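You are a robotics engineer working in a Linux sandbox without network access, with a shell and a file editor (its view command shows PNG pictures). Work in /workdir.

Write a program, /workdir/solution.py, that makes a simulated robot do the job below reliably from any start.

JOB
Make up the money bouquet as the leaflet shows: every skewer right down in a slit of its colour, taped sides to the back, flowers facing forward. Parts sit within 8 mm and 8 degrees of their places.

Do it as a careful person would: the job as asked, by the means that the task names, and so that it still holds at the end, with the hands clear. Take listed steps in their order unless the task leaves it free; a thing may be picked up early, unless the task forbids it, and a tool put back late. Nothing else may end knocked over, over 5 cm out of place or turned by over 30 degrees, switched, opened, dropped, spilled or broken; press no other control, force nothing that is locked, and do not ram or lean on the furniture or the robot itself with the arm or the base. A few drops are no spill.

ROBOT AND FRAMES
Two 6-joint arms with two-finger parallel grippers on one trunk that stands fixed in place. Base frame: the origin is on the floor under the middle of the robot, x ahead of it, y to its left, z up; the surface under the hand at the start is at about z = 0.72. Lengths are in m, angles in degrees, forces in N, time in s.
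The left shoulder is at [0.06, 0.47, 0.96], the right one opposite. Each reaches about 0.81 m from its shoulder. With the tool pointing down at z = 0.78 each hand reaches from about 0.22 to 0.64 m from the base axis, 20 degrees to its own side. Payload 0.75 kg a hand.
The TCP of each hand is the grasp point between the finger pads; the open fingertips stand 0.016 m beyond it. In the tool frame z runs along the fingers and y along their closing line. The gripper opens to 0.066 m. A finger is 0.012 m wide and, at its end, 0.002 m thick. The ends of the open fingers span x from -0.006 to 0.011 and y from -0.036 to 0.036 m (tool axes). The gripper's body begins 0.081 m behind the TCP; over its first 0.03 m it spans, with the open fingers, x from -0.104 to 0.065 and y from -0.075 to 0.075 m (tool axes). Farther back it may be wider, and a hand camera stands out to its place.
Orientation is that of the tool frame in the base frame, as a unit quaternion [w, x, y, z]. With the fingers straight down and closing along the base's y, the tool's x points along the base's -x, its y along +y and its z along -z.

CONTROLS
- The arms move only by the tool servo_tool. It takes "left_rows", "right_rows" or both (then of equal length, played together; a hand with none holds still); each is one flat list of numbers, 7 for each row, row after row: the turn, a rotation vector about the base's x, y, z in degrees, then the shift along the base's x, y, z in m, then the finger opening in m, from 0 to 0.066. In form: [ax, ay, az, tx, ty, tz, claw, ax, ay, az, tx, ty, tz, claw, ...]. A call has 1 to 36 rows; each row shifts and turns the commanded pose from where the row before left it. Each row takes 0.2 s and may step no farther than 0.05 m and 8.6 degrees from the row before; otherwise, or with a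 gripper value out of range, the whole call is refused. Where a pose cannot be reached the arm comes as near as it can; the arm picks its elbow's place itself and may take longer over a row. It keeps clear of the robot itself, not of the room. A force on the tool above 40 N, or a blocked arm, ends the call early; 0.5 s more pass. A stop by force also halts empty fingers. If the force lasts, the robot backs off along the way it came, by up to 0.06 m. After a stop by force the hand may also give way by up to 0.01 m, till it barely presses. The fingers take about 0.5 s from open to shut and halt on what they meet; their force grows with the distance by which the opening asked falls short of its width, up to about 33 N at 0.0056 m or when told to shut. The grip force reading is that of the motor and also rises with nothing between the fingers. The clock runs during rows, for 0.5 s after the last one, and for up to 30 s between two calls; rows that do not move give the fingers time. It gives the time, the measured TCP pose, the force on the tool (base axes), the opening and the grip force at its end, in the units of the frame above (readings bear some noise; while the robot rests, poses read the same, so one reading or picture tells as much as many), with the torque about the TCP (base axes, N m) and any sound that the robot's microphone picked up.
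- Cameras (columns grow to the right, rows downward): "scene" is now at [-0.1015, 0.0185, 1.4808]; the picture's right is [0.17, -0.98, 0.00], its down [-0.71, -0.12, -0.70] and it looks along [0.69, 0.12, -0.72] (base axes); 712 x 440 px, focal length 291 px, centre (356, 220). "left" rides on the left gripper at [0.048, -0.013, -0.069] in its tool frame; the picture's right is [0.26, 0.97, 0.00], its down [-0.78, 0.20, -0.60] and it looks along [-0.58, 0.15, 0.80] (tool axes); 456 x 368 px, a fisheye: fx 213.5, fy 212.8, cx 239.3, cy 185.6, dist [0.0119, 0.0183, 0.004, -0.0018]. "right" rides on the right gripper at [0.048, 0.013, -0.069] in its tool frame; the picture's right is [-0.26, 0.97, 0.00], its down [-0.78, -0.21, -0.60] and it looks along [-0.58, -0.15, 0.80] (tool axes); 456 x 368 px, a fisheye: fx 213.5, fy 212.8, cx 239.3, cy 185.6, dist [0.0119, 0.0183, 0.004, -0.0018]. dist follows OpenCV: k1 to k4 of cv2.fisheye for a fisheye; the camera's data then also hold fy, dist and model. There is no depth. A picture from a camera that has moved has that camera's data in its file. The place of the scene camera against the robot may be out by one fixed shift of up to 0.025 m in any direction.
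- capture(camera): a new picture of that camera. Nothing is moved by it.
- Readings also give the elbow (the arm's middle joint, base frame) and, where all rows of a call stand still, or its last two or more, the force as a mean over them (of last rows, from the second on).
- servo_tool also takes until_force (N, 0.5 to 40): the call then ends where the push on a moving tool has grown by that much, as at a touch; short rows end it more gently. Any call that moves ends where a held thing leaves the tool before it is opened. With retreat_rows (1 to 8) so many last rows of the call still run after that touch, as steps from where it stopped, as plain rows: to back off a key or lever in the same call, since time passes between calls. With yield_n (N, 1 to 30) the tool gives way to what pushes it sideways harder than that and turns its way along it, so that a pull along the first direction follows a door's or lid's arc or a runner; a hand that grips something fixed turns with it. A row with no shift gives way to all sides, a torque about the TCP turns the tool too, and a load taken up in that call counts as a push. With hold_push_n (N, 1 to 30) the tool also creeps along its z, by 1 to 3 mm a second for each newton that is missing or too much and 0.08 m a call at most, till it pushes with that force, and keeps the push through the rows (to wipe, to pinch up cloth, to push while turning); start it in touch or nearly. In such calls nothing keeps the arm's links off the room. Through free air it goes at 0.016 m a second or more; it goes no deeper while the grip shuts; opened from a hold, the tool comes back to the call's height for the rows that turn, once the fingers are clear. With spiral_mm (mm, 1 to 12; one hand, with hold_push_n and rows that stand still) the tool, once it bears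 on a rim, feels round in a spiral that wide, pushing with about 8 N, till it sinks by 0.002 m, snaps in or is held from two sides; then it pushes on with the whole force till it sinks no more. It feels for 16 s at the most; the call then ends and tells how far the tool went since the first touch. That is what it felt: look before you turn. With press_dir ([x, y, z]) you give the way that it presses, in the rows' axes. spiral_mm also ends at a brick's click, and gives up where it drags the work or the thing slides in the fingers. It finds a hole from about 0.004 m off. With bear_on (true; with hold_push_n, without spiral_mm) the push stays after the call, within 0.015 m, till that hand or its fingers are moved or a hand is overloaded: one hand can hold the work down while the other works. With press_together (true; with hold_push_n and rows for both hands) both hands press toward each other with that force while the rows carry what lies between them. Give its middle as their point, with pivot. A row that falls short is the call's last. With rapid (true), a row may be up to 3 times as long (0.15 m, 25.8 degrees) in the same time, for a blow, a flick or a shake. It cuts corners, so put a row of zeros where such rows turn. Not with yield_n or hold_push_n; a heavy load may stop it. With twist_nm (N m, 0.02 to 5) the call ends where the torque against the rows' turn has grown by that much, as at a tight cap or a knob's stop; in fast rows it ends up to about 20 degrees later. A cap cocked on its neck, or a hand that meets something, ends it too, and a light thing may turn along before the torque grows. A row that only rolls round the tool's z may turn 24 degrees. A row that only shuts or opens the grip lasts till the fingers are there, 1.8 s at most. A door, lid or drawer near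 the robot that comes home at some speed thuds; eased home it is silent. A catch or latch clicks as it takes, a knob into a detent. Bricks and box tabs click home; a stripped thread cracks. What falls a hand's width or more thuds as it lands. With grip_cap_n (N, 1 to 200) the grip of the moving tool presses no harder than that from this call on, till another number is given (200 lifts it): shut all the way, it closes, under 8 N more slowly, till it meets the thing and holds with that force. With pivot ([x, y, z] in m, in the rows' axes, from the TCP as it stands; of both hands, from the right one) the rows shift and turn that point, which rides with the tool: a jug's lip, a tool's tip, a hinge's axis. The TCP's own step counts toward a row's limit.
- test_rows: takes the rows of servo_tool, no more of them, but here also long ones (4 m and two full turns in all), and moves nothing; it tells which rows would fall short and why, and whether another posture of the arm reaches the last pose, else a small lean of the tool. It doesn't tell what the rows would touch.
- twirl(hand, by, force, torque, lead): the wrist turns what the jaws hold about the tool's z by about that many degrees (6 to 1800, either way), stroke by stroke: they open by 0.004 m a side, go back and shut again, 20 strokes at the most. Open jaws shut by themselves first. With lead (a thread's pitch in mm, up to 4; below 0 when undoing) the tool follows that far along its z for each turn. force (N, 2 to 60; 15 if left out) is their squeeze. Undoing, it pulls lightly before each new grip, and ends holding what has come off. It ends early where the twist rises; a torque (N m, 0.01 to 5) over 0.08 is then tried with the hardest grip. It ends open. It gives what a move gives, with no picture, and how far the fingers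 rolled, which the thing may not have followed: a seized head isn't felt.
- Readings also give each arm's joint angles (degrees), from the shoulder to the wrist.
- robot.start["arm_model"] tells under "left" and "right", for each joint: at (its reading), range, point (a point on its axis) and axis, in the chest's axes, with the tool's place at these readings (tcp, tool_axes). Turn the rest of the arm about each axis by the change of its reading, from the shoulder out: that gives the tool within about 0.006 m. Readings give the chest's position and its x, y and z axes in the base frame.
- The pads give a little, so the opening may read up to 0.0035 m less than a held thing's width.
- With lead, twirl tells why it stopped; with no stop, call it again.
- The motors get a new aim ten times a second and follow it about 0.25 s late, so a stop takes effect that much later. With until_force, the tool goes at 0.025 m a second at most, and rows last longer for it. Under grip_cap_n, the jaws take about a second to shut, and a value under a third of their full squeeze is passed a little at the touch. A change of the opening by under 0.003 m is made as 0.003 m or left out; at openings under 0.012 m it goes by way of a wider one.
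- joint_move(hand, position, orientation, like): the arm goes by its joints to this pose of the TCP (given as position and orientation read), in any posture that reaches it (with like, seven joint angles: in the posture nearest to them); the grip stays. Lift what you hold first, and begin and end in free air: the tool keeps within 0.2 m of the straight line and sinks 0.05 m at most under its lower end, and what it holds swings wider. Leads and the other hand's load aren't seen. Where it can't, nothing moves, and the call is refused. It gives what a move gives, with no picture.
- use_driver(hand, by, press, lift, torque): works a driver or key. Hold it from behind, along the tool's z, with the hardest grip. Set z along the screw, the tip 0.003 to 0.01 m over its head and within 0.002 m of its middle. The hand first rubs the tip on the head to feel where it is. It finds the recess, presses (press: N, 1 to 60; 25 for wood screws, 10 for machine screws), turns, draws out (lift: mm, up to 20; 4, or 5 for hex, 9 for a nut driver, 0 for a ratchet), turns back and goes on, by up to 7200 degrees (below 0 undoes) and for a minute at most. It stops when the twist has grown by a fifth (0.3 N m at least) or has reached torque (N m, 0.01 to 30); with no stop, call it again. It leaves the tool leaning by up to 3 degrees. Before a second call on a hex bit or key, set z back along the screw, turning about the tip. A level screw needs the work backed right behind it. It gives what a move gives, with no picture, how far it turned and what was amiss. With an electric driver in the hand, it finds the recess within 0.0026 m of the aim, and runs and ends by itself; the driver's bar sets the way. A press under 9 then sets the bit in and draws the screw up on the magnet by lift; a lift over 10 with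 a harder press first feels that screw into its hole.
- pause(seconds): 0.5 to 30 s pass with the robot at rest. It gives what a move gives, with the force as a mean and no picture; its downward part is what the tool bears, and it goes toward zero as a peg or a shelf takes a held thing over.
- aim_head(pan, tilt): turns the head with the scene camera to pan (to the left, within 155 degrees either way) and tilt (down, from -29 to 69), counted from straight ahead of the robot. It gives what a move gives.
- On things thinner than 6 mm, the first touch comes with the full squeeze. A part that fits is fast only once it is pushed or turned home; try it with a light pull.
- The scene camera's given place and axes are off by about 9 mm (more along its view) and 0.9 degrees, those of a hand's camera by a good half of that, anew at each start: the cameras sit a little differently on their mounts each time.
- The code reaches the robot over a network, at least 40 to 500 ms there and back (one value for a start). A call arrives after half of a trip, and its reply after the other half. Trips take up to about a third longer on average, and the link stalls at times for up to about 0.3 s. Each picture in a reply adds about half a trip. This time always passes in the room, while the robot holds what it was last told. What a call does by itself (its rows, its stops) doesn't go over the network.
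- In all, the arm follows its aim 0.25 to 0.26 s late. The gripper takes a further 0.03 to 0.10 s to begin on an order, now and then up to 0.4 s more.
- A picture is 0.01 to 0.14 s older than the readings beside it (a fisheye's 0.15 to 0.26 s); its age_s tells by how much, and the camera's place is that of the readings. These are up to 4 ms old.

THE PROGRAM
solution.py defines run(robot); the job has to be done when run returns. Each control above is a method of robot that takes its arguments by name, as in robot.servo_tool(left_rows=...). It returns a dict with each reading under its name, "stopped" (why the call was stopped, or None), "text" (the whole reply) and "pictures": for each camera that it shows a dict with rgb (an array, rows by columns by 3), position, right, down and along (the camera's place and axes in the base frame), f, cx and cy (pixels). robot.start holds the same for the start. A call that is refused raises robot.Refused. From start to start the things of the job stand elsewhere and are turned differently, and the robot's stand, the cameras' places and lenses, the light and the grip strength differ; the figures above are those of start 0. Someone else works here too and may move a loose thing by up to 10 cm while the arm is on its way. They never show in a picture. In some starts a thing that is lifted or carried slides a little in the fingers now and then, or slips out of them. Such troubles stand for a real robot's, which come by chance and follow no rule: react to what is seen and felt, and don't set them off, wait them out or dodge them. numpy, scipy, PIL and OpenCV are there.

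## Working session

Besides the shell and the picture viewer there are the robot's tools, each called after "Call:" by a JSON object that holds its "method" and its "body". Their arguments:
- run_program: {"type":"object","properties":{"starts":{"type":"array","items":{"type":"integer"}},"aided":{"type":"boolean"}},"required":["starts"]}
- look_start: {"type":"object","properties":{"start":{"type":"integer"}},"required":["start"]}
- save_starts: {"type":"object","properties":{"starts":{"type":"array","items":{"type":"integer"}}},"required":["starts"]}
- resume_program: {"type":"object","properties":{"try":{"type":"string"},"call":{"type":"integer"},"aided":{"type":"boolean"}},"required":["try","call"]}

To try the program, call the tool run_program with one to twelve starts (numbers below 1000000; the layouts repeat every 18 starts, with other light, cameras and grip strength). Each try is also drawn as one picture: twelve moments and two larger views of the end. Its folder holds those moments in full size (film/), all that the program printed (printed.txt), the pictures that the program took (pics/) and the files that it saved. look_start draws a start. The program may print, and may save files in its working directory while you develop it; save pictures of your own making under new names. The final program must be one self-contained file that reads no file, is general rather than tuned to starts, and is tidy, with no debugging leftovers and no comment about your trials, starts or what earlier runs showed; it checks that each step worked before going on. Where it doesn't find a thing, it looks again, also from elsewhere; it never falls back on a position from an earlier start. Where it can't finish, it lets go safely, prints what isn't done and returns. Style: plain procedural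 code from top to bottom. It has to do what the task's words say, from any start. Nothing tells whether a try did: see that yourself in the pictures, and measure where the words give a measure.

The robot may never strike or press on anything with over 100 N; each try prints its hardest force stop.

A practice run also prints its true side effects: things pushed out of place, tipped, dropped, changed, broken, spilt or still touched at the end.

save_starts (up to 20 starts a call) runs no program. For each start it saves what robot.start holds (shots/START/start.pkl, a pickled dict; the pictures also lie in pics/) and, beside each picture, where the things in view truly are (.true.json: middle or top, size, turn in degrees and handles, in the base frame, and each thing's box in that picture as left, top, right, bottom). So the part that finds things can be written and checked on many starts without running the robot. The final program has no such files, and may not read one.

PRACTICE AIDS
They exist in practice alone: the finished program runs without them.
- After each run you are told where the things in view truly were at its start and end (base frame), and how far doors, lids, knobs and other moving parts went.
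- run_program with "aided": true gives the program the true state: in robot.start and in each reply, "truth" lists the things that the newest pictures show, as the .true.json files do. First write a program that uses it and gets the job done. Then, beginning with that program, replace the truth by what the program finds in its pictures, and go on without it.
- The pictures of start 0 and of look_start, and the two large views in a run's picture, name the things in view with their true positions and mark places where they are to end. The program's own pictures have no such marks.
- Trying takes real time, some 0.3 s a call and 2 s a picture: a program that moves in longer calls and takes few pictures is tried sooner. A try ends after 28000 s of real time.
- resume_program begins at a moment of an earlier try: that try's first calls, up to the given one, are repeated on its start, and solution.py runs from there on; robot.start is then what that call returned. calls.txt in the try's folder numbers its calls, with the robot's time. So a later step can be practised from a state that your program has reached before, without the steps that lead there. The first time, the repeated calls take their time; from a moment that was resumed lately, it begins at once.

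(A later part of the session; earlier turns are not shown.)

View /workdir/pics/z.png

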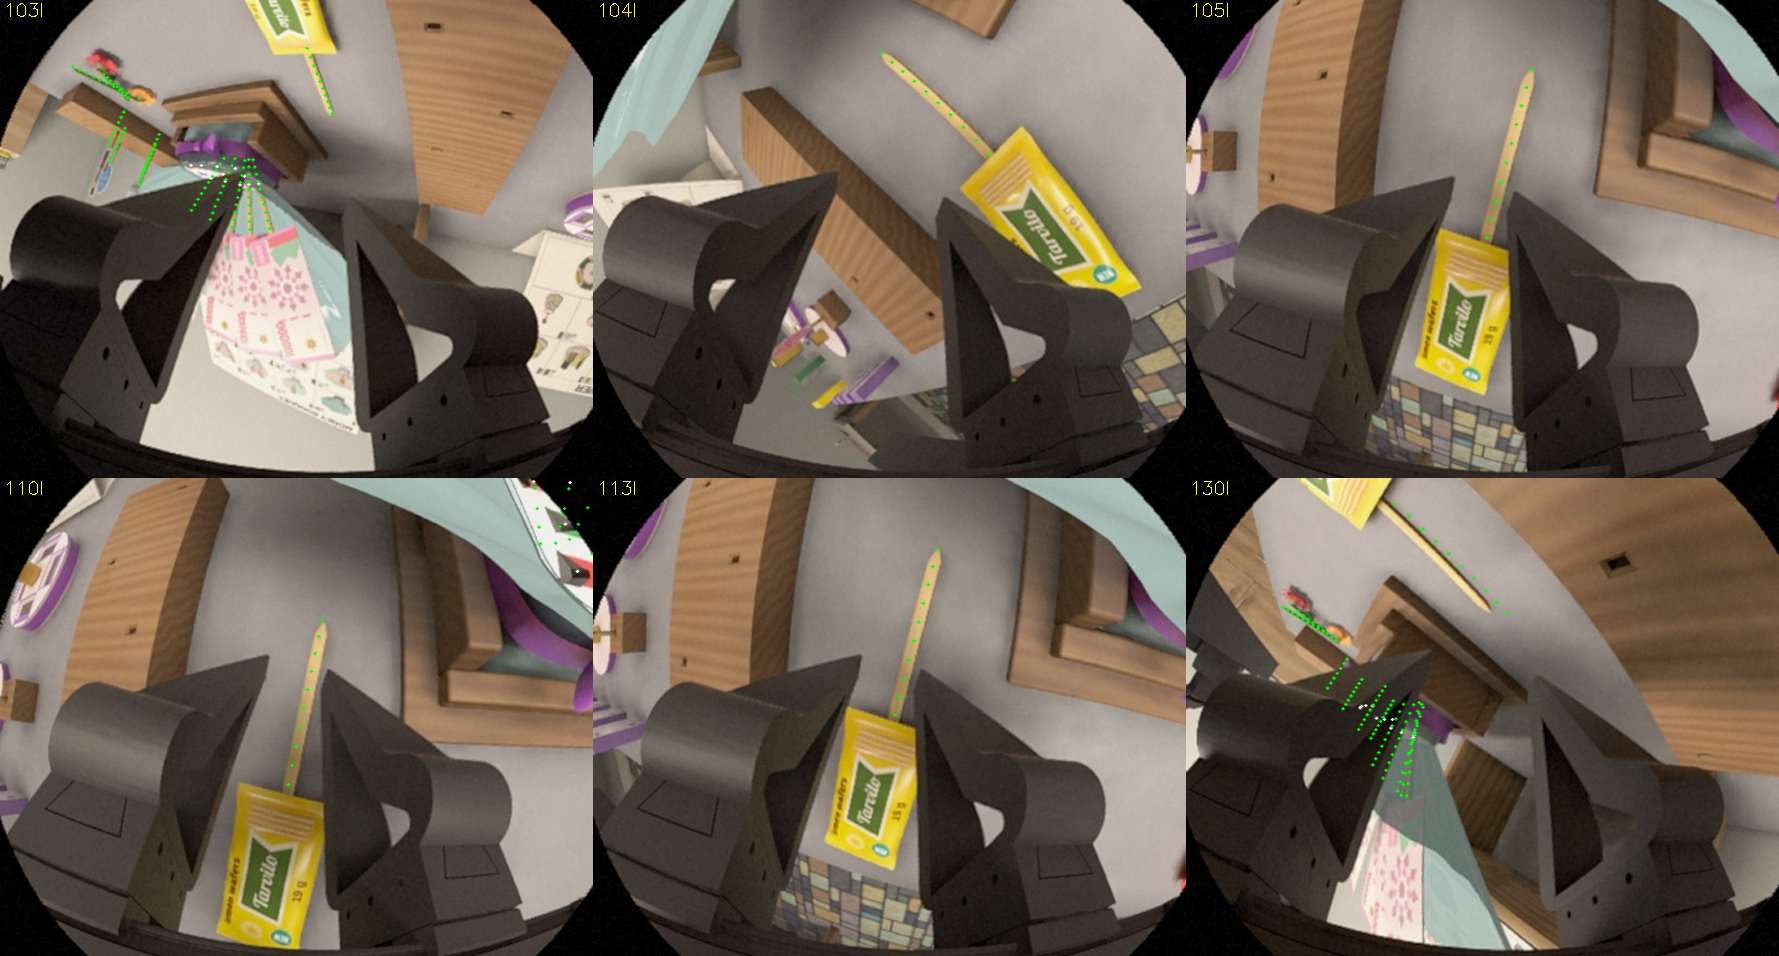

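```bash
cd /workdir && cat src/h_find.py
```

```text
# ---------------------------------------------------------------- finding the parts

# Each kind's telling colour (see chroma), its spread, and the stretch of the part that shows it.
TINTS = {'note': (0.22, -0.08, 0.15, 0.15, 0.13, 0.2), 'wafers': (0.12, 1.7, 0.17, 0.8, 0.1, 0.18),
         'crackers': (-0.04, 0.27, 0.2, 0.09, 0.126, 0.163), 'sweet': (0.25, -0.37, 0.14, 0.14, 0.12, 0.145),
         'owl': (-0.08, -0.36, 0.13, 0.14, 0.095, 0.115), 'greeting': (-0.47, -0.33, 0.2, 0.14, 0.085, 0.125),
         'red daisy': (1.05, -0.08, 0.35, 0.22, 0.08, 0.12), 'orange daisy': (0.43, 0.9, 0.16, 0.33, 0.08, 0.12)}
WOOD = (0.34, 0.33, 0.16, 0.14)


def like_tint(pic, colours, tint):
    a, b = chroma(pic, colours)
    return np.float32(np.exp(-((a - tint[0]) / tint[2]) ** 2 - ((b - tint[1]) / tint[3]) ** 2))


def in_frame(pic, points):
    """Which points lie in the picture, and not behind the camera's own fingers."""
    pixels, (rows, columns) = project(pic, points), pic['image'].shape[:2]
    ahead = unit(points - pic['camera'][:3, 3]) @ pic['camera'][:3, 2] > 0.5
    inside = (pixels > 0).all(-1) & (pixels < (columns - 1, rows - 1)).all(-1)
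    return ahead & inside & (sample(pic['open'], pixels) > 0.5)


def table_grid(cell, height, half_width=0.36):
    return apply(W['plate'], level_grid(0.28, half_width, cell) + (0, 0, height))


def find_racks(pictures):
    """Boxes for the wooden racks: the places where the pictures show wood both at a rack's top and under it."""
    grid, wood, seen = table_grid(0.004, -RACK_DROP), 0, 0.1
    for pic in pictures:
        way, like = grid - pic['camera'][:3, 3], like_tint(pic, pic['image'], WOOD)
        low = grid + UP * (RACK_DROP - TABLE_DROP + 0.003)
        weight = in_frame(pic, grid) * in_frame(pic, low) * np.maximum(-unit(way)[..., 2], 0) * (0.3 / norm(way)) ** 2
        wood = wood + weight * (np.minimum(sample(like, project(pic, grid)), sample(like, project(pic, low))) > 0.15)
        seen = seen + weight
    wood = ndimage.grey_closing(wood / seen, 9)
    labels, count = ndimage.label(ndimage.binary_opening(wood > 0.2, np.ones((12, 12))))
    boxes = []
    for own in (wood * (labels == label + 1) for label in range(count)):
        rows, columns = [np.flatnonzero(own.sum(axis) > share * own.sum(axis).max()) for axis, share in ((1, 0.2), (0, 0.4))]
        low, high = apply(inverse(W['plate']), grid[rows[[-1, 0]], columns[[-1, 0]]])[:, :2]
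        if high[0] - low[0] > 0.18:
            boxes.append(box(W['plate'], (*low - 0.004, -0.1), (*high + 0.004, -RACK_DROP)))
    return boxes


def stick_votes(pic, spots):
    """How clearly a picture shows an upright skewer at each of some spots, from which way, and whether it could."""
    way = spots - pic['camera'][:3, 3]
    line = spots + UP * np.linspace(0.005, 0.029, 7)[:, None, None]
    across = unit(np.cross(UP, way)) * np.maximum(0.0055, 3 * norm(way) / pic['f'])[:, None]
    warmth = cv2.GaussianBlur(np.log(pic['image'] + 15) @ np.float32([0, 0.7, -1]), (0, 0), 0.8)
    middle, left, right = [sample(warmth, project(pic, line + side * across)) for side in (0, 1, -1)]
    like = np.float32(like_stick(pic, pic['image'], 'note'))
    stripes = sample(cv2.GaussianBlur(like, (0, 0), 1.2) - cv2.GaussianBlur(like, (0, 0), 5), project(pic, line))
    votes = np.clip((middle - np.maximum(left, right)) / 0.07, 0, 1).mean(0) ** 2 * np.clip(stripes / 0.12, 0.25, 1).mean(0)
    seen = in_frame(pic, line[3]) & (norm(way) < 0.5)
    return votes * seen, unit(way[:, :2]), seen


def crossing(votes, ways):
    """How strongly votes come from more than one direction."""
    xx, yy, xy = [(votes * ways[..., i] * ways[..., j]).sum(0) for i, j in ((0, 0), (1, 1), (0, 1))]
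    return (xx + yy) / 2 - np.hypot((xx - yy) / 2, xy)


def body_match(kind, T, pictures, either_side=False):
    """How well the pictures show a kind's colour where a part at pose T would have it."""
    y, z = np.meshgrid(np.linspace(-0.42, 0.42, 9) * KINDS[kind][3], np.linspace(*TINTS[kind][4:], 9))
    points, shares = apply(T, np.stack([0 * y + STICK_HALF[0] - KINDS[kind][4] / 2, y, z], -1)), [(0, 0.25)]
    for pic in pictures:
        way, seen = points[4, 4] - pic['camera'][:3, 3], in_frame(pic, points)
        facing = abs(unit(way) @ T[:3, 0]) if either_side or kind == 'note' else unit(way) @ T[:3, 0]
        if facing > 0.15 and seen.mean() > 0.3:
            like = like_tint(pic, sample(pic['image'], project(pic, points[seen])), TINTS[kind])
            shares.append((like.mean(), facing * seen.mean() * 0.3 / norm(way)))
    return np.average([share for share, _ in shares], weights=[weight for _, weight in shares])


def note_standing(pictures, racks, kinds):
    """Note the parts of these kinds that are seen to stand in the racks."""
    def strength():
        return np.maximum(crossing(votes, ways), 0) ** 0.25 * votes.sum(0) ** 0.75 / (seen.sum(0) + 1)

    grid = table_grid(0.002, -RACK_DROP)
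    inside = distance(grid, obstacles(racks)) < 0.001
    votes, ways, seen = map(np.array, zip(*[stick_votes(pic, grid[inside]) for pic in pictures]))
    peaks = np.zeros(inside.shape)
    peaks[inside] = strength()
    peaks = ((peaks == ndimage.maximum_filter(peaks, 7)) & (peaks > 0.03))[inside]
    spots, votes, ways, seen = grid[inside][peaks], votes[:, peaks], ways[:, peaks], seen[:, peaks]
    poses = [frame(W['plate'][:3, :3], spot - UP * RACK_DEPTH) for spot in spots]
    match = {kind: np.sqrt([body_match(kind, T, pictures) for T in poses]) for kind in set(kinds)}
    taken, kinds = [part['pose'][:3, 3] for part in W['parts'] if part['sunk']], list(kinds)
    while kinds and poses:
        while taken:
            # A skewer that has been found accounts for all that is seen in line with it.
            apart = (spots - taken.pop())[:, :2]
            in_line = (abs(apart[:, 0] * ways[..., 1] - apart[:, 1] * ways[..., 0]) < 0.006) & (norm(apart) < 0.25)
            votes = votes * np.where(in_line, 0.3, 1) * (norm(apart) > 0.04)
        score = np.array([match[kind] for kind in kinds]) * np.sqrt(strength()) * (strength() > 0.055)
        row, best = np.unravel_index(score.argmax(), score.shape)
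        if score[row, best] < 0.05:
            break
        add_part(kinds.pop(row), poses[best], RACK_DEPTH)
        taken.append(spots[best])


def colour_spots(pictures, kind):
    """Places low over the table where views from several sides show a kind's colour, best first."""
    grid = np.concatenate([table_grid(0.008, z, 0.44).reshape(-1, 3) for z in np.arange(0.008 - TABLE_DROP, 0.03, 0.012)])
    crossing = np.zeros((len(grid), 3, 3))
    for pic in pictures:
        like, way = like_tint(pic, pic['image'], TINTS[kind]), grid - pic['camera'][:3, 3]
        pixels = project(pic, grid)
        size = np.clip(np.log2(0.008 * pic['f'] / norm(way)), 1, 4)
        votes = sum(sample(cv2.GaussianBlur(like, (0, 0), 2 ** k), pixels) * np.maximum(1 - abs(size - k), 0) for k in (1, 2, 3, 4))
        hit = (votes > 0.08) & (way @ pic['camera'][:3, 2] > 0)
        crossing[hit] += votes[hit, None, None] * (np.eye(3) - unit(way[hit])[:, :, None] * unit(way[hit])[:, None])
    score, spots = np.linalg.eigvalsh(crossing)[:, 0], []
    known = [box(W['plate'], (-0.03, -0.05, -0.01), (0.04, 0.05, 0))] + [part_boxes(part['kind'], pose_of(part))[1] for part in W['parts']]
    score[distance(grid, obstacles(known)) < 0.012] = 0
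    while len(spots) < 6 and score.max() > 0.015:
        spots.append((grid[score.argmax()], score.max()))
        score[norm(grid - spots[-1][0]) < 0.05] = 0
    return spots


def stripes_in(pic, kind):
    """A map of the narrow stripes in a picture that have the colour of this kind's skewer."""
    if ('stripes', kind) not in pic:
        like = np.float32(like_stick(pic, pic['image'], kind))
        pic['stripes', kind] = cv2.GaussianBlur(like, (0, 0), 1.5) - cv2.GaussianBlur(like, (0, 0), 9)
    return pic['stripes', kind]


def stick_match(pictures, kind, poses, span=None):
    """How well the best few pictures show a skewer where each of some poses would have its bare stretch, or this span."""
    line = poses[:, None, :3, 3] + poses[:, None, :3, 2] * np.linspace(*span or (0.004, KINDS[kind][2] - 0.01), 12)[:, None]
    scores = []
    for pic in pictures:
        stripes = np.clip(cv2.dilate(stripes_in(pic, kind), np.ones((5, 5))), 0, 0.3)
        scores.append((sample(stripes, project(pic, line)) * in_frame(pic, line)).mean(1))
    return np.sort(scores, 0)[-3:].mean(0)


def lying_pose(pictures, kind, centre):
    """How well a skewer is seen to run out from a body at centre, and the part's pose, taped side up, that fits best."""
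    reach, poses = np.mean(TINTS[kind][4:]), []
    for heading, pitch, height in product(range(0, 360, 3), range(-24, 25, 8), (-0.006, 0.006)):
        T = frame(spin(2, heading) @ spin(1, pitch - 90), centre + UP * height) @ frame(p=(0, 0, -reach))
        if T[2, 3] > W['plate'][2, 3] - TABLE_DROP - 0.008:
            poses.append(T)
    poses = np.array(poses)
    score = stick_match(pictures, kind, poses) * (1 - 0.3 * abs(poses[:, 2, 2]))
    return score.max(), poses[score.argmax()]


def found_by_head(pictures, kind):
    """How surely, and at which poses, a lying daisy is seen."""
    options = []
    for spot, strength in colour_spots(pictures, kind):
        quality, T = lying_pose(pictures, kind, spot)
        options.append((min(strength / 0.15, 1) ** 0.5 * quality, T))
    return options


def unclaimed(begin, end):
    """Whether lines between these points keep clear of the skewers that are known."""
    return np.median(cKDTree(other_sticks(np.eye(4))).query(np.linspace(begin, end, 5))[0], 0) > 0.007


def skewer_lines(pictures, kind):
    """The ends of the lines over the table that straight stripes in two pictures could both show, but for known skewers."""
    eyes, ways = [], []
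    for pic in pictures:
        lines = cv2.HoughLinesP(np.uint8(stripes_in(pic, kind) > 0.2), 1, 0.01, 15, minLineLength=18, maxLineGap=5)
        for line in () if lines is None else lines:
            eyes.append(pic['camera'][:3, 3])
            ways.append(rays(pic, line.reshape(2, 2)))
    eyes, ways = np.reshape(eyes, (-1, 3)), np.reshape(ways, (-1, 2, 3))
    normals = unit(np.cross(ways[:, 0], ways[:, 1]))
    slant = np.einsum('iek,jk->ije', ways, normals)
    far = ((eyes - eyes[:, None]) * normals).sum(2, keepdims=True) / np.where(abs(slant) > 0.15, slant, np.inf)
    ends = (eyes[:, None, None] + ways[:, None] * far[..., None])[(far > 0.08).all(2)]
    spots, length = apply(inverse(W['plate']), ends), norm(ends[:, 1] - ends[:, 0])
    in_reach = ((spots > (-0.27, -0.42, -0.09)) & (spots < (0.25, 0.37, 0.2))).all(2).any(1)
    ends = ends[in_reach & (spots[..., 2] > -0.1).all(1) & (length > 0.02) & (length < 0.22)]
    return ends[unclaimed(ends[:, 0], ends[:, 1])]


def sides_agree(kind, T, pictures):
    """Whether the pictures bear out which is the taped side at pose T: there the skewer runs on over the body."""
    y, z = np.meshgrid(np.linspace(-0.012, 0.012, 25), KINDS[kind][2] + np.linspace(0.007, 0.019, 7))
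    points, votes = apply(T, np.stack([0 * y, y, z], -1)), 0
    for pic in pictures:
        if in_frame(pic, points).all():
            like = like_stick(pic, sample(pic['image'], project(pic, points)), kind).mean(0)
            skewer = (like / 0.25 if 'daisy' in kind else ridge(like, 3, 4) / 0.125)[6:-6].max()
            votes += np.clip(skewer - 1, -1, 1) * (unit(pic['camera'][:3, 3] - points[3, 12]) @ T[:3, 0])
    return votes > 0


def tape_match(kind, T, pictures):
    """How well the pictures show the pale tape where a part at pose T would have it, and not beyond its point."""
    y, z = np.meshgrid(np.linspace(-0.012, 0.012, 7), np.linspace(-0.004, 0.004, 3))
    points = apply(T, [np.stack([0 * y, y, z + height], -1) for height in (KINDS[kind][2] + 0.034, -0.009)])
    levels = [np.log(sample(pic['image'], project(pic, points)).min(3).mean((1, 2)) + 10)
              for pic in pictures if in_frame(pic, points).all()]
    return np.clip(2 * np.median([tape - beyond for tape, beyond in levels] or [0]), 0, 0.4) * sides_agree(kind, T, pictures)


def found_by_skewer(pictures, kind):
    """How surely, and at which poses, a fallen part is seen."""
    ends, options = skewer_lines(pictures, kind), []
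    ends = np.concatenate([ends, ends[:, ::-1]])
    along, poses = unit(ends[:, 1] - ends[:, 0]), np.tile(np.eye(4), (len(ends), 1, 1))
    across = unit(np.cross(along, UP))
    poses[:, :3] = np.stack([np.cross(across, along), across, along, ends[:, 0]], -1)
    score = stick_match(pictures, kind, poses) - 0.5 * stick_match(pictures, kind, poses, (-0.02, -0.008))
    while len(options) < 30 and score.max(initial=0) > 0.12:
        T = poses[score.argmax()]
        body = max(body_match(kind, T @ frame(spin(2, roll)), pictures, True) for roll in (-45, 0, 45, 90))
        options.append((score.max() * max(body, tape_match(kind, T, pictures)) ** 0.5, T))
        score[norm(ends[:, 0] - T[:3, 3]) + 0.1 * norm(along - T[:3, 2]) < 0.012] = 0
    return options


def loose_parts(pictures, kind):
    """Where a part of this kind may lie: how surely it is seen and its pose, best first."""
    if len(pictures) < 2:
        return []
    return sorted(found_by_head(pictures, kind) if 'daisy' in kind else found_by_skewer(pictures[-9:], kind), key=first)[::-1]


def agreement(kind, T, pictures):
    """How alike the pictures make the body of a part look if it is at pose T."""
    _, length, body, width, thickness = KINDS[kind]
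    y, z = np.meshgrid(np.linspace(-0.65, 0.65, 31) * width, np.arange(body, length, 0.002))
    points, pairs = apply(T, np.stack([0 * y + STICK_HALF[0] - thickness / 2, y, z], -1)), [(0, 0.3)]
    views = [(cv2.GaussianBlur(sample(pic['image'], project(pic, points)), (0, 0), 1), in_frame(pic, points),
              unit(pic['camera'][:3, 3] - points[0, 15]) @ T[:3, 0]) for pic in pictures]
    for (a, seen_a, facing_a), (b, seen_b, facing_b) in combinations(views, 2):
        both = seen_a & seen_b
        if facing_a * facing_b > 0 and both.mean() > 0.3:
            a, b = [unit((view[both] - view[both].mean(0)).ravel()) for view in (a, b)]
            pairs.append((a @ b, facing_a * facing_b * both.mean()))
    return np.average([alike for alike, _ in pairs], weights=[weight for _, weight in pairs])


def hand_for(spot):
    return 'left' if apply(inverse(W['plate']), spot)[1] > 0 else 'right'


def views_of(spot, hand, count, near, far, spread, without=None):
    """Pictures of the surroundings of a spot from different sides, and rather from above."""
    def rate(q, eye):
        way = unit(eye - spot)
        return (0.6 * effort(hand, q) + 4 * norm(eye - spot) + 3 * max(0.55 - way[2], 0)
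                + 4 * max([way @ unit(pic['camera'][:3, 3] - spot) - 0.6 for pic in pictures] + [0]))

    pictures, targets = [], spot + spread * np.array([(0, 0, 0), (1, 0, 0), (-1, 0, 0), (0, 1, 0), (0, -1, 0)])
    for _ in range(count):
        pic = look(hand, targets, around(spot, near, far), rate, surroundings(hand, without=without))
        pictures += [pic] if pic else []
    return pictures


def settle_pose(pictures, kind, T):
    """A lying part's pose, refined on its skewer and with the right side up; None if the pictures do not bear it out."""
    span, daisy = bare_span({'kind': kind, 'sunk': 0}), 'daisy' in kind
    for reach, swing in ((0.014, 0.3), (0.005, 0.08)):
        sightings = [(pic['camera'][:3, 3], find_stick(pic, T, kind, span, reach, swing)) for pic in pictures]
        sightings = [(eye, ways) for eye, ways in sightings if ways]
        if len(sightings) < 2:
            return None
        T, _, along, agreeing = fit_stick(kind, T, sightings, reach / 2, swing / 2)
        if daisy or along > 0.002:
            # The point may be hidden: the body's colour tells, too, how far along its line the part lies.
            slides = np.arange(-10, 11) * 0.003
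            T = raised(T, max(slides, key=lambda s: (body_match(kind, raised(T, s), pictures, True) + 0.01) * (1 - 8 * abs(s))))
    for step in (10, 4):
        if not sides_agree(kind, T, pictures):
            T = T @ frame(spin(2, 180))
        if not daisy:
            rolls = np.arange(-8, 9) * step
            T = T @ frame(spin(2, max(rolls, key=lambda roll: agreement(kind, T @ frame(spin(2, roll)), pictures) - abs(roll) / 400)))
    if body_match(kind, T, pictures, True) < 0.12 and (daisy or tape_match(kind, T, pictures) < 0.12):
        return None
    flat, _, _, fitting = fit_stick(kind, laid_flat(kind, T), sightings, 0.01, 0.1)
    return flat if len(fitting) >= len(agreeing) and lies_flat(kind, flat) and abs(flat[2, 3] - T[2, 3]) < 0.02 else T


def look_closer(kind, T):
    """Look at a lying part from near by; it is noted if it is really there."""
    spot = apply(T, (0, 0, 0.07)) + UP * 0.01
    park(OTHER[hand_for(spot)])
    pictures = views_of(spot, hand_for(spot), 3 if 'daisy' in kind else 4, 0.15, 0.28, 0.035)
    for guess in [T] + [guess for quality, guess in loose_parts(pictures, kind)[:1] if quality > 0.08]:
        T = settle_pose(pictures, kind, guess)
        if T is not None and unclaimed(T[:3, 3], apply(T, UP * KINDS[kind][2])):
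            add_part(kind, T, 0)
            return True
    return False


def missing_kinds():
    kinds = ['note'] * 4 + list(KINDS)
    for part in W['parts']:
        kinds.remove(part['kind'])
    return kinds


# Places to look at on either side: on the table in front of, behind and under the wrap, about the rack, and in the wrap.
NOOKS = np.array([(-0.15, 0.1, -0.058), (0.15, 0.17, -0.058), (0.02, 0.15, -0.058), (0.16, 0.29, -0.058),
                  (-0.1, 0.28, -0.035), (0.03, 0.28, -0.035), (-0.01, 0.06, 0.04)])


def search(kind, pictures):
    """Find a part of this kind: in the pictures given, else by looking into one nook after another; False if it is not seen."""
    nooks = list(apply(W['plate'], np.vstack([NOOKS * (1, -1, 1), NOOKS])))
    if kind in W['last_seen']:
        last = np.r_[W['last_seen'].pop(kind)[:2], W['plate'][2, 3] - 0.02]
        nooks = [last] + sorted(nooks, key=lambda spot: norm(spot - last))
    count, pictures, tried = missing_kinds().count(kind), list(pictures), []
    for spot in [None] + nooks:
        if spot is not None:
            park(OTHER[hand_for(spot)])
            pictures += views_of(spot, hand_for(spot), 3, 0.2, 0.35, 0.06)
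        if len(pictures) > 3 and kind in W['shadows']:
            note_standing(pictures, W['racks'], [kind])
        if missing_kinds().count(kind) < count:
            return True
        for quality, T in loose_parts(pictures, kind)[:2]:
            if quality > 0.1 and sum(norm(apply(T, (0, 0, 0.1)) - place) < 0.03 for place in tried) < 2:
                tried.append(apply(T, (0, 0, 0.1)))
                if look_closer(kind, T):
                    return True
    print('the %s is nowhere to be seen' % kind)
    return False


def survey(pictures):
    """Find the racks and all the parts."""
    upright, sides = [kind for kind in missing_kinds() if 'daisy' not in kind], []
    for _ in range(3):
        W['parts'] = []
        sides += survey_pictures()
        W['racks'] = find_racks(sides)
        if W['racks']:
            note_standing(sides, W['racks'], upright)
        if len(W['parts']) == len(upright):
            break
    W['unexplored'] = [box(W['plate'], (-0.25, 0.37, -0.1), (0.3, 1, 0.06))]
    pictures += sides
    for kind in missing_kinds():
        try:
            if kind in missing_kinds():
                search(kind, pictures)
        except Trouble as trouble:
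            print(trouble)


def find_in_hand(part):
    """Look for a held part that may have swung or slid in the fingers; False if it is not there."""
    hand, pinch = part['hand'], frame(p=(0, 0, 0.007))
    pictures = [picture(hand)] + views_of(apply(tool(hand), pinch[:3, 3]), OTHER[hand], 3, 0.22, 0.34, 0.05, part)
    holds = [pinch @ frame(spin(1, angle)) @ inverse(pinch) @ raised(part['hold'], slide)
             for angle in range(-180, 180, 2) for slide in (0, -0.015, 0.015)]
    poses = tool(hand) @ np.array(holds)
    score = stick_match(pictures, part['kind'], poses)
    best = max(np.argsort(-score)[:40], key=lambda i: score[i] * body_match(part['kind'], poses[i], pictures, True) ** 0.25)
    part['hold'] = holds[best]
    return score[best] > 0.04 and examine(part, OTHER[hand], 0.007, 0.05)
```

```bash
cd /workdir && cat src/g_stick.py
```

```text
# ---------------------------------------------------------------- measuring a skewer

def chroma(pic, colours):
    """Red over green and green over blue, as logarithms, with the camera's colour cast taken out."""
    whites = W['whites'].get(pic['name'])
    level = np.log(colours / (np.median(whites, 0) if whites else 1) + 8)
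    return level[..., 0] - level[..., 1], level[..., 1] - level[..., 2]


def like_stick(pic, colours, kind):
    """How much colours are like a bamboo skewer's, or a daisy's stem's (0 to 1)."""
    a, b = chroma(pic, colours)
    if 'daisy' in kind:
        return np.exp(-((a + 0.24) / 0.17) ** 2 - ((b - 0.58) / 0.3) ** 2)
    return np.exp(-((a - 0.21) / 0.17) ** 2 - ((b - a - 0.32) / 0.2) ** 2)


def ridge(like, half, flank):
    """By how much a stripe of this half width (in columns) stands out from both its flanks."""
    u = np.arange(-int(half + flank) - 1, int(half + flank) + 2)
    inner = np.clip(half + 0.5 - abs(u), 0, 1)
    outer = np.clip(half + flank + 0.5 - abs(u), 0, 1) - inner
    mean = [ndimage.correlate1d(like, w / w.sum(), axis=-1, mode='nearest') for w in (inner, outer * (u < 0), outer * (u > 0))]
    return mean[0] - np.maximum(mean[1], mean[2])


def stick_end(like, s, near, reach, sign):
    """Where, within reach of near, the stick's colour begins (sign 1) or ends (-1) along the line; None if unclear."""
    inside, outside = [np.mean([np.roll(like, -way * k) for k in range(1, count)], 0) for way, count in ((sign, 14), (-sign, 8))]
    step = np.where(abs(s - near) < reach, inside - outside, 0)
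    best = step.argmax()
    return s[best] if step[best] > 0.3 and outside[best] < 0.4 * inside[best] else None


def other_sticks(T):
    """Points along the skewers of all parts but the one at pose T."""
    lines = [apply(pose_of(part), np.arange(part['sunk'], KINDS[part['kind']][2] + 0.035, 0.001)[:, None] * UP)
             for part in W['parts'] if norm(pose_of(part)[:3, 3] - T[:3, 3]) > 0.014]
    return np.vstack(lines + [(0, 0, -10)])


def find_stick(pic, T, kind, span, reach, swing):
    """Find a skewer near where pose T puts it, up to reach aside and swing (radians) askew.

    span is the stretch of it that may be in view. Gives rays to two points of its middle line and, if that is
    seen, to its point; or None if it is not found.
    """
    eye, cell, middle = pic['camera'][:3, 3], 0.0003, np.mean(span)
    across = unit(np.cross(T[:3, 2], apply(T, (0, 0, middle)) - eye))
    s, u = np.arange(-reach - 0.01, span[1] + 0.01, 0.0006), np.arange(-1, 1, cell)
    u = u[abs(u) < reach + swing * np.ptp(span) / 2 + 0.007]

    def point(s, u):
        return T[:3, 3] + np.multiply.outer(s, T[:3, 2]) + np.multiply.outer(u, across)

    pixel = norm(point(middle, 0) - eye) / pic['f']
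    half = max(abs(across @ T[:3, :2]) @ STICK_HALF, pixel)
    pixels = project(pic, point(*np.meshgrid(s, u, indexing='ij')))
    colours = sample(pic['image'], pixels)
    like = like_stick(pic, colours, kind)
    if half < 2 * pixel:
        # A thin stick is blurred with what is behind it, and in shade it is little more than a dark, warm line.
        behind = ndimage.gaussian_filter1d(colours, 1.5 * pixel / cell, axis=1)
        crisp = ndimage.gaussian_filter1d(np.maximum(2.2 * colours - 1.2 * behind, 0), 2, axis=0)
        red, green, blue = np.log((crisp + 30) / (behind + 30)).transpose(2, 0, 1)
        line = np.clip((red - blue) / 0.12, 0, 1) * np.clip(-green / 0.3, 0, 1)
        like = np.maximum.reduce([like, like_stick(pic, crisp, kind), 0.5 * line])
    # Where fingers hide it or other skewers stand behind it, neither its line nor its point can be told.
    normal, others = np.cross(across, T[:3, 2]), other_sticks(T) - eye
    depth = (others @ normal) / ((T[:3, 3] - eye) @ normal)
    others = (others / np.maximum(depth, 0.01)[:, None] + eye - T[:3, 3]) @ np.c_[T[:3, 2], across]
    apart = cKDTree(others).query(np.stack(np.meshgrid(s, u, indexing='ij'), -1), distance_upper_bound=0.012)[0]
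    apart = np.float32(np.minimum(apart, 0.012)) * sample(pic['open'], pixels)
    stripes = np.float32(np.maximum(ridge(like, half / cell, max(0.002, 2 * pixel) / cell), 0) * (apart > 0.002))
    rows, best = (s > span[0]) & (s < span[1]), (0, 0, 0)
    for slope in np.arange(-swing, swing + 1e-9, 0.005):
        columns = np.arange(len(u)) + (slope * (s[rows] - middle) / cell)[:, None]
        score = sample(stripes, np.stack(np.broadcast_arrays(columns, np.flatnonzero(rows)[:, None]), -1)).mean(0)
        score *= (abs(u) < reach) * (1 - 0.3 * (u / reach) ** 2) * (1 - 0.2 * (slope / swing) ** 2)
        best = max(best, (score.max(), u[score.argmax()], slope))
    line = best[1] + best[2] * (s - middle)
    path = np.stack([(line - u[0]) / cell, np.arange(len(s))], -1)
    strength = sample(stripes, path) * rows
    if (strength > 0.15).sum() * 0.0006 < min(0.008 + reach, 0.016, 0.5 * np.ptp(span)):
        return None
    marks = list(np.interp((0.12, 0.88), np.cumsum(strength) / strength.sum(), s))
    end = stick_end(sample(np.float32(like), path), s, 0, reach + 0.002, 1)
    if end is not None and span[0] < 0.01 and sample(apart, path)[abs(s - end) < 0.005].min() > 2 * half:
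        marks.append(end)
    return [unit(point(at, np.interp(at, s, line)) - eye) for at in marks]


def laid_flat(kind, T):
    """The pose nearest to T in which a part lies flat on the table."""
    x, z, half = UP * np.sign(T[2, 0]), unit(T[:3, 2] * (1, 1, 0)), KINDS[kind][2] / 2
    height = W['plate'][2, 3] - TABLE_DROP + (KINDS[kind][4] - STICK_HALF[0] if x[2] > 0 else STICK_HALF[0])
    return frame(np.c_[x, np.cross(z, x), z], np.r_[apply(T, UP * half)[:2], height] - half * z)


def lies_flat(kind, T):
    return abs(T[2, 2]) < 0.03 and abs(T[2, 3] - laid_flat(kind, T)[2, 3]) < 0.004


def fit_stick(kind, T, sightings, shift, swing):
    """The pose near T that agrees best with sightings (eye, rays), its uncertainty across and along, the rays that fit."""
    pivot, doubt = frame(p=(0, 0, KINDS[kind][2] / 2)), np.repeat([swing, shift], [2, 3])
    seen = [(eye, way, k == 2) for eye, ways in sightings for k, way in enumerate(ways)]
    if lies_flat(kind, T):
        doubt[1:3] = 0.01, 0.0015

    def posed(x):
        return T @ pivot @ nudge([x[0], x[1], 0, *x[2:]]) @ inverse(pivot)

    def misfit(x):
        P, misses = inverse(posed(x)), list(x / doubt)
        for eye, way, is_point in seen:
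            eye, way = apply(P, eye), P[:3, :3] @ way
            flat, error = norm(way[:2]), 0.0002 + 0.0015 * norm(eye - pivot[:3, 3])
            if is_point:
                misses.append((eye[2] - way[2] * (eye[:2] @ way[:2]) / flat ** 2 - 0.0008) * flat / 1.5 / error)
            else:
                misses.append((eye[0] * way[1] - eye[1] * way[0]) / flat / error)
        return np.array(misses)

    while True:
        fit = least_squares(misfit, np.zeros(5), x_scale=[0.02, 0.02, 0.001, 0.001, 0.001], loss='soft_l1', f_scale=1.5)
        if abs(fit.fun[5:]).max(initial=0) < 3.5:
            break
        del seen[abs(fit.fun[5:]).argmax()]
    spread = np.linalg.inv(fit.jac.T @ fit.jac + 1e-6 * np.eye(5))
    return posed(fit.x), np.sqrt(np.linalg.eigvalsh(spread[2:4, 2:4])[-1]), np.sqrt(spread[4, 4]), seen


def bare_span(part):
    """The stretch of a part's skewer that is neither in a slit nor behind the body."""
    return part['sunk'] + 0.005, KINDS[part['kind']][2] - (0.02 if 'daisy' in part['kind'] else 0.002)


def stick_targets(part):
    low, high = bare_span(part)
    return apply(pose_of(part), [(0, 0, s) for s in np.linspace(low - 0.003, min(high, low + 0.05), 6)])


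def view_stick(part, hand, earlier, by_plate):
    """Take a picture of a part's skewer, from another side than the earlier ones (places of the eye)."""
    T, targets = pose_of(part), stick_targets(part)
    centre, others = targets[1], other_sticks(T)[::5]
    sides = [unit(np.cross(T[:3, 2], eye - centre)) for eye in earlier]

    def rate(q, eye):
        way = unit(eye - centre)
        side, backdrop = np.cross(T[:3, 2], way), norm(np.cross(others - centre, way)).min()
        return (0.8 * effort(hand, q) + 6 * norm(eye - centre) + 3 * max(0.7 - side @ side, 0) + max(0.6 - 60 * backdrop, 0)
                + 2.5 * max([(unit(side) @ other) ** 2 for other in sides], default=0) + 4 * by_plate * max(0.45 - way[2], 0))

    sight = surroundings(hand, without=part, extra=part_boxes(part['kind'], T)[1:])
    targets = np.vstack([targets, targets[:2]] + [plate_targets()[1::2]] * by_plate)
    return look(hand, targets, around(centre, 0.11, 0.26), rate, sight)


def end_on(part, hand):
    """Whether a hand's camera looks along a part's skewer."""
    way = apply(inverse(pose_of(part)) @ tool(hand), camera_in_tool(hand)[:3, 3]) - UP * 0.04
    return norm(unit(way)[:2]) < 0.3


def in_view(part, hand):
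    """Whether a hand's camera, as it stands, has a good view of a part's skewer."""
    targets = stick_targets(part)
    sight = surroundings(hand, without=part, extra=part_boxes(part['kind'], pose_of(part))[1:])
    return (norm(targets[0] - tool(hand)[:3, 3]) < 0.22 and not end_on(part, hand)
            and in_sight(hand, joints(hand), targets, sight).mean() > 0.6)


def placed_by_head(pictures, kind, T):
    """A daisy's pose, slid along its stem to where its head is seen."""
    head = apply(T, [(-0.007, y, z) for y in (-0.015, 0, 0.015) for z in (0.082, 0.1, 0.118)])
    begins = [body_begins(pic, kind, T) for pic in pictures if in_frame(pic, head).mean() > 0.8]
    return raised(T, np.median([begin - KINDS[kind][2] for begin in begins if begin] or [0]))


def examine(part, hand, shift, swing, by_plate=False, fine=0.001):
    """Measure a part's pose with a hand's camera, and the holder's if it helps; False if it is not where expected."""
    guess, kind, holder = pose_of(part), part['kind'], part['hand']
    pictures, eyes, sightings, hits, missed = [], [], [], 0, 0
    point_hidden = part['sunk'] or holder and part['grasp']['height'] < 0.03
    for name in [holder] * bool(holder and not end_on(part, holder)) + [hand] * bool(in_view(part, hand)) + [None] * 4:
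        pic = picture(name) if name else view_stick(part, hand, eyes, by_plate)
        if pic is None:
            break
        if by_plate:
            set_by_plate(pic)
        ways = find_stick(pic, guess, kind, bare_span(part), 3 * shift, 3 * swing)
        if ways or pic['name'] == hand:
            eyes.append(pic['camera'][:3, 3])
        if pic['name'] == hand:
            hits, missed = hits + bool(ways), missed + (not ways)
        if ways:
            pictures.append(pic)
            sightings.append((pic['camera'][:3, 3], ways))
            T, across, along, fitting = fit_stick(kind, guess, sightings, shift, swing)
            # A point that is seen far from where it was expected has to be seen twice.
            points = sum(is_point for _, _, is_point in fitting)
            placed = along < 0.0021 and (points > 1 or abs(gap(guess, T)[5]) < 0.0045)
            if hits and across < fine and (placed or point_hidden):
                missed = 0
                break
        if missed > 2:
            break
    if not hits or hits < missed:
        return False
    set_pose(part, placed_by_head(pictures, kind, T) if 'daisy' in kind and not placed else T)
    return True


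def glance(part, hand):
    """Correct a part's pose by one picture from where a hand stands; False if the skewer is not where expected."""
    pic, T = picture(hand), pose_of(part)
    ways = find_stick(pic, T, part['kind'], bare_span(part), 0.006, 0.06)
    if ways:
        set_pose(part, fit_stick(part['kind'], T, [(pic['camera'][:3, 3], ways)], 0.0015, 0.025)[0])
    return bool(ways)


def body_begins(pic, kind, T):
    """Where along the skewer, seen from the front, the body begins; None if that is not seen."""
    body, thickness = KINDS[kind][2], KINDS[kind][4]
    s = np.arange(body - 0.045, body + 0.065, 0.0006)
    if 'daisy' in kind:
        head = apply(T, np.stack(np.broadcast_arrays(-thickness / 2, np.linspace(-0.016, 0.016, 9), s[:, None]), -1))
        like = like_tint(pic, sample(pic['image'], project(pic, head)), TINTS[kind]).mean(1)
        like = ndimage.uniform_filter1d(np.minimum(like, like.max() / 2), 68)
        return s[like > 0.97 * like.max()].mean() - 0.02 if like.max() > 0.05 else None
    line = apply(T, np.stack(np.broadcast_arrays(-STICK_HALF[0], np.array([-0.001, 0, 0.001]), s[:, None]), -1))
    like = like_stick(pic, sample(pic['image'], project(pic, line)), kind).mean(1)
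    for at in s[(s > body - 0.03) & (s < body + 0.025)][::4]:
        end = stick_end(like, s, at, 0.0035, -1)
        if end is not None and abs(end - at) < 0.0025:
            eye = apply(inverse(T), pic['camera'][:3, 3])
            return end - (eye[2] - end) / eye[0] * (thickness / 2 - 2 * STICK_HALF[0])
    return None


def depth_in(pic, part):
    """How deep a picture from the front shows a part to stand in its slit; None if it does not show it there."""
    kind, S = part['kind'], slit_frame(part['slit'])
    set_by_plate(pic)
    T = raised(S, -part['sunk'])
    ways = find_stick(pic, T, kind, bare_span(part), 0.005, 0.12)
    if not ways:
        return None
    T = fit_stick(kind, T, [(pic['camera'][:3, 3], ways)], 0.003, 0.05)[0]
    begin = body_begins(pic, kind, T)
    if begin is None:
        return None
    T = raised(T, begin - KINDS[kind][2])
    if not runs_into(part['slit'], T) or body_match(kind, T, [pic]) < 0.06:
        return None
    part['pose'] = T
    return -apply(inverse(S), T[:3, 3])[2]


def runs_into(slit, T):
    """Whether a skewer at pose T is in line with a slit."""
    T = inverse(slit_frame(slit)) @ T
    return (abs(T[:2, 3] - T[:2, 2] * T[2, 3] / T[2, 2]) < (0.004, 0.0045)).all() and T[2, 2] > np.cos(np.radians(9))


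def seen_depth(part, hand, earlier):
    """Look from the front, away from earlier places of the eye, how deep a part stands in its slit."""
    kind, T = part['kind'], part['pose']
    body, tinted = KINDS[kind][2], TINTS[kind][4]
    targets = apply(T, [(-KINDS[kind][4] * (s > body), 0, s)
                        for s in (body - 0.018, body - 0.01, body - 0.003, body + 0.004, tinted + 0.01, tinted + 0.03)])

    def rate(q, eye):
        way = unit(eye - targets[2]) @ T[:3, :3]
        return (0.8 * effort(hand, q) + 6 * norm(eye - targets[2]) + 3 * (1 + way[0]) + 4 * (way[2] - 0.1) ** 2
                + sum(max(1 - norm(eye - other) / 0.06, 0) for other in earlier))

    eyes = targets[2] + unit(RANDOM.normal(size=(350, 3)) * 0.4 - T[:3, 0]) * RANDOM.uniform(0.12, 0.24, (350, 1))
    pic = look(hand, np.vstack([targets, targets, plate_targets()[1::2]]), eyes, rate, surroundings(hand, without=part))
    if pic is None:
        return None
    earlier.append(pic['camera'][:3, 3])
    return depth_in(pic, part)


def set_by_plate(pic):
    """Take a camera's pose from the plate in its picture, where that is well seen."""
    sighting = sight_plate(pic)
    if sighting:
        pic['camera'] = W['plate'] @ sighting[0]
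    return sighting


def set_pose(part, T):
    if part['hand']:
        part['hold'] = inverse(tool(part['hand'])) @ T
    part['pose'] = T
```

```bash
cd /workdir && cat dev/lib.py | head -70; echo ----; cat dev/e17.py | head -30; ls dev | tr '\n' ' '; grep -n "Δ" dev/*.py | cut -c1-260 | head
```

```text
import sys,glob,json,pickle,time,os
_src=''.join(open(f).read() for f in sorted(glob.glob('/workdir/src/*.py')))
open('/tmp/all_src.py','w').write(_src)
exec(compile(_src,'/tmp/all_src.py','exec'))
from PIL import Image
np.set_printoptions(precision=2,suppress=True,linewidth=200)
def load(path):
    path=path.replace('.png','').replace('.json','')
    c=json.load(open(path+'.json')); c={k:(np.array(v) if isinstance(v,list) else v) for k,v in c.items()}
    c['rgb']=np.array(Image.open(path+'.png').convert('RGB')); c['image']=c['rgb'].astype(np.float32); c['camera']=given_camera(c); c['file']=path; return c
def show(im,scale=1,out='/workdir/pics/z.png'):
    im=np.clip(im,0,255).astype(np.uint8)
    if scale!=1: im=cv2.resize(im,None,fx=scale,fy=scale,interpolation=cv2.INTER_CUBIC)
    Image.fromarray(im).save(out)
def tile(ims,cols):
    h=max(i.shape[0] for i in ims); w=max(i.shape[1] for i in ims); M=np.zeros((h*((len(ims)+cols-1)//cols),w*cols,3),np.uint8)
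    for k,i in enumerate(ims):
        i=np.clip(i,0,255); i=np.dstack([i]*3) if i.ndim==2 else i
        M[(k//cols)*h:(k//cols)*h+i.shape[0],(k%cols)*w:(k%cols)*w+i.shape[1]]=i
    return M
def dots(im,uv,col,scale=1,r=1):
    for u in np.reshape(uv,(-1,2)):
        if np.all(abs(u)<3000): cv2.circle(im,tuple(np.round(((u+0.5)*scale-0.5)*16).astype(int)),r*16,col,-1,cv2.LINE_AA,4)
def big(pic,scale): return cv2.resize(pic['rgb'],None,fx=scale,fy=scale,interpolation=cv2.INTER_CUBIC)
def runlog(run):
    """(pic file, last reply) pairs from an xlib log"""
    L=pickle.load(open(f'/workdir/runs/{run}/log.pkl','rb')); files=[f for f in sorted(glob.glob(f'/workdir/runs/{run}/pics/*.png')) if '/000_' not in f]
    out=[]; last=None
    for t,r in L:
        if t=='move': last=r
        if t.startswith('cap'): out.append((files[len(out)],last))
    return out
def fresh(start):
    s=pickle.load(open(f'/workdir/shots/{start}/start.pkl','rb'))
    W.update(offset={h:np.zeros(6) for h in HANDS},mount_error={h:np.zeros(6) for h in HANDS},views=[],last_seen={},shadows={},bound_for={h:[] for h in HANDS},mount={h:inverse(forward(h,read_joints(s,h)))@given_camera(s['pictures'][h]) for h in HANDS})
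    return s
def recpics(run):
    """pictures of a dbg run, with calibrated cameras and both tool poses"""
    run=(glob.glob(f'/workdir/runs/{run}') or glob.glob(f'/workdir/runs/{run}*'))[0]; REC,w=pickle.load(open(run+'/rec.pkl','rb')); W.update(w); W.setdefault('unexplored',[])
    files=[f for f in sorted(glob.glob(run.replace('/runs/','/keep/')+'/*.png') or glob.glob(run+'/pics/*.png'),key=lambda f:int(f.split('/')[-1].split('_')[0])) if '/000_' not in f]; out=[]
    for f,r in zip(files,[r for r in REC if r[0]=='pic']):
        p=load(f); p['name']=r[1]; p['tools']=r[3]; p['extra']=r[4]
        if r[2] is not None: p['camera']=r[2]
        elif r[1] in HANDS: p['camera']=r[3][r[1]]@camera_in_tool(r[1])
        p['open']=unhidden(p,r[3],r[4]['claws']) if r[1] in HANDS else np.ones(p['image'].shape[:2],np.float32)
        out.append(p)
    return out
def rectify(p,T,xr,yr,cell,tick=0.02):
    """plane z=0 of frame T; columns x, rows -y"""
    X,Y=np.meshgrid(np.arange(*xr,cell),np.arange(yr[1],yr[0],-cell)); im=sample(p['image'],project(p,apply(T,np.dstack([X,Y,0*X])))); im=np.ascontiguousarray((255*(np.clip(im,0,255)/255)**0.6).astype(np.uint8)); ov=im.copy()
    for x in np.arange(np.ceil(xr[0]/tick)*tick,xr[1],tick): u=int(round((x-xr[0])/cell)); cv2.line(ov,(u,0),(u,9999),(255,255,0) if abs(x)<1e-6 else (0,255,255),1); cv2.putText(im,'%d'%round(x*1000),(u+1,10),0,0.35,(255,0,0)); cv2.putText(ov,'%d'%round(x*1000),(u+1,10),0,0.35,(255,0,0))
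    for y in np.arange(np.ceil(yr[0]/tick)*tick,yr[1],tick): v=int(round((yr[1]-y)/cell)); cv2.line(ov,(0,v),(9999,v),(255,255,0) if abs(y)<1e-6 else (0,255,255),1); cv2.putText(im,'%d'%round(y*1000),(1,v-1),0,0.35,(255,0,0)); cv2.putText(ov,'%d'%round(y*1000),(1,v-1),0,0.35,(255,0,0))
    return cv2.addWeighted(im,0.7,ov,0.3,0)
NAMES={'banknote':'note','yellow w':'wafers','green cr':'crackers','purple sweet on':'sweet','black ow':'owl','blue gre':'greeting','red silk':'red daisy','orange s':'orange daisy'}
def truths(start):
    seen={}
    for f in glob.glob(f'/workdir/shots/{start}/pics/*.true.json'):
        t=json.load(open(f))
        for x in (t if isinstance(t,list) else t['things']): seen[x['name'],tuple(x['centre'])]=x
    return list(seen.values())
def true_part(t):
    kind=next((v for k,v in NAMES.items() if t['name'].startswith(k)),None)
    if not kind: return None
    _,L,b,w,th=KINDS[kind]
    R=spin(2,t['yaw']+90)@spin(1,-t['tilt'] if t['tilt']>30 else 0)
    return dict(kind=kind,hand=None,slit=None,tried=[],sunk=RACK_DEPTH*(t['tilt']<30),pose=frame(R,t['centre'])@frame(p=(th/2-0.0015,0,-L/2)))
def true_world(start):
    s=fresh(start); T=truths(start); f=next((t['centre'] for t in T if t['name'].startswith('wrapped')),None) or np.array(min((t['centre'] for t in T if 'note' in t['name']),key=first))+(0.193,-0.235,0)
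    W['plate']=frame(p=(f[0]-0.049,f[1],0.8)); W['parts']=sorted([p for p in map(true_part,T) if p],key=lambda p:p['pose'][0,3]); P=W['plate']
    W['racks']=[box(P,(-0.162,-0.32,-0.1),(0.12,-0.205,-0.045)),box(P,(-0.162,0.215,-0.1),(0.12,0.3,-0.045))]; W['unexplored']=[box(P,(-0.25,0.37,-0.1),(0.3,1,0.06))]
----
exec(open('/workdir/dev/lib.py').read())
for run,i,j,slit in (('042_start117',145,144,9),('042_start117',155,151,9),('042_start117',163,161,9),('042_start115',95,94,5),('040_start81',140,139,9),('040_start88',110,109,7)):
    part=state_at(run,i,j); hand=part['hand']; scene=surroundings(without=part); S=slit_frame(slit)
    print(run,slit,hand,gname(part['grasp']),'slip',np.degrees(gap(inverse(part['grasp']['G']),part['hold'])[:3]),gap(inverse(part['grasp']['G']),part['hold'])[3:]*1000,'off',np.degrees(W['offset'][hand]))
    for g in (part['grasp'],as_held(part)):
        G=g['G']; claw=loose(g); w=way_in(part,slit,hand,g,scene)
        hc=[hand_clearance(hand,[l,backed(l,0.012),backed(l,0.025)],scene,claw)*1000 for l in (raised(S,-d)@G for d in (0.035,0.027,0.017))]
        low=raised(S,-0.035)@G; out=''
        for bend in (1,-1):
            q=[solve(hand,T,bend) for T in (before_slit(slit)@G,S@G,low,backed(low,0.05))]
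            if any(x is None for x in q): out+=' far'; continue
            m=np.degrees(np.array(q)-W['offset'][hand])
            if abs(m[:,[3,5]]).max()<175: out+=' | q2 %s q5 %s q4 %s cl %s'%(m[:,1].round(),m[:,4].round(),m[:,3].round(),(clearance(hand,np.array(q),scene,claw-0.008)*1000).round())
        print('   ',w and round(w[0],2),np.round(hc),out.replace('. ',' ').replace('.]',']'))
bad.py cal.pkl cal2.pkl cals.py cam.py cases_036_start30.pkl cases_036_start35.pkl d1.py d10.py d11.py d12.py d2.py d3.py d4.py d5.py d6.py d7.py d8.py d9.py dbg.py dlib.py dp.py dv.py e1.py e10.py e11.py e12.py e13.py e14.py e15.py e16.py e17.py e2.py e3.py e4.py e5.py e6.py e7.py e8.py e9.py ed.py finds.py hit.py keep.sh kin.py lg.sh lib.py lv.py mk.sh mont.py mv.py p0.pkl p1.pkl p2.pkl plate.npy pv.py rim.npy s1.py s2.py s3.py s4.py s5.py s6.py slib.py st.py state.py stops.py sum.py sv.py sv2.py t1.py t10.py t11.py t2.py t3.py t4.py t5.py t6.py t7.py t8.py t9.py tipstat.py tl.py tr.py u1.py u10.py u11.py u12.py u2.py u3.py u4.py u5.py u6.py u7.py u8.py u9.py v1.py v2.py v2b.py v3.py v4.py v5.py v6.py v7.py v8.py v9.py views.pkl w1.py w10.py w11.py w12.py w13.py w14.py w2.py w3.py w4.py w5.py w6.py w7.py w8.py w9.py x1.py x2.py x3.py x4.py x5.py x6.py x7.py x8.py x9.py xlib.py y1.py y2.py y3.py y4.py y5.py y6.py y7.py z1.py zoom.py 
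```

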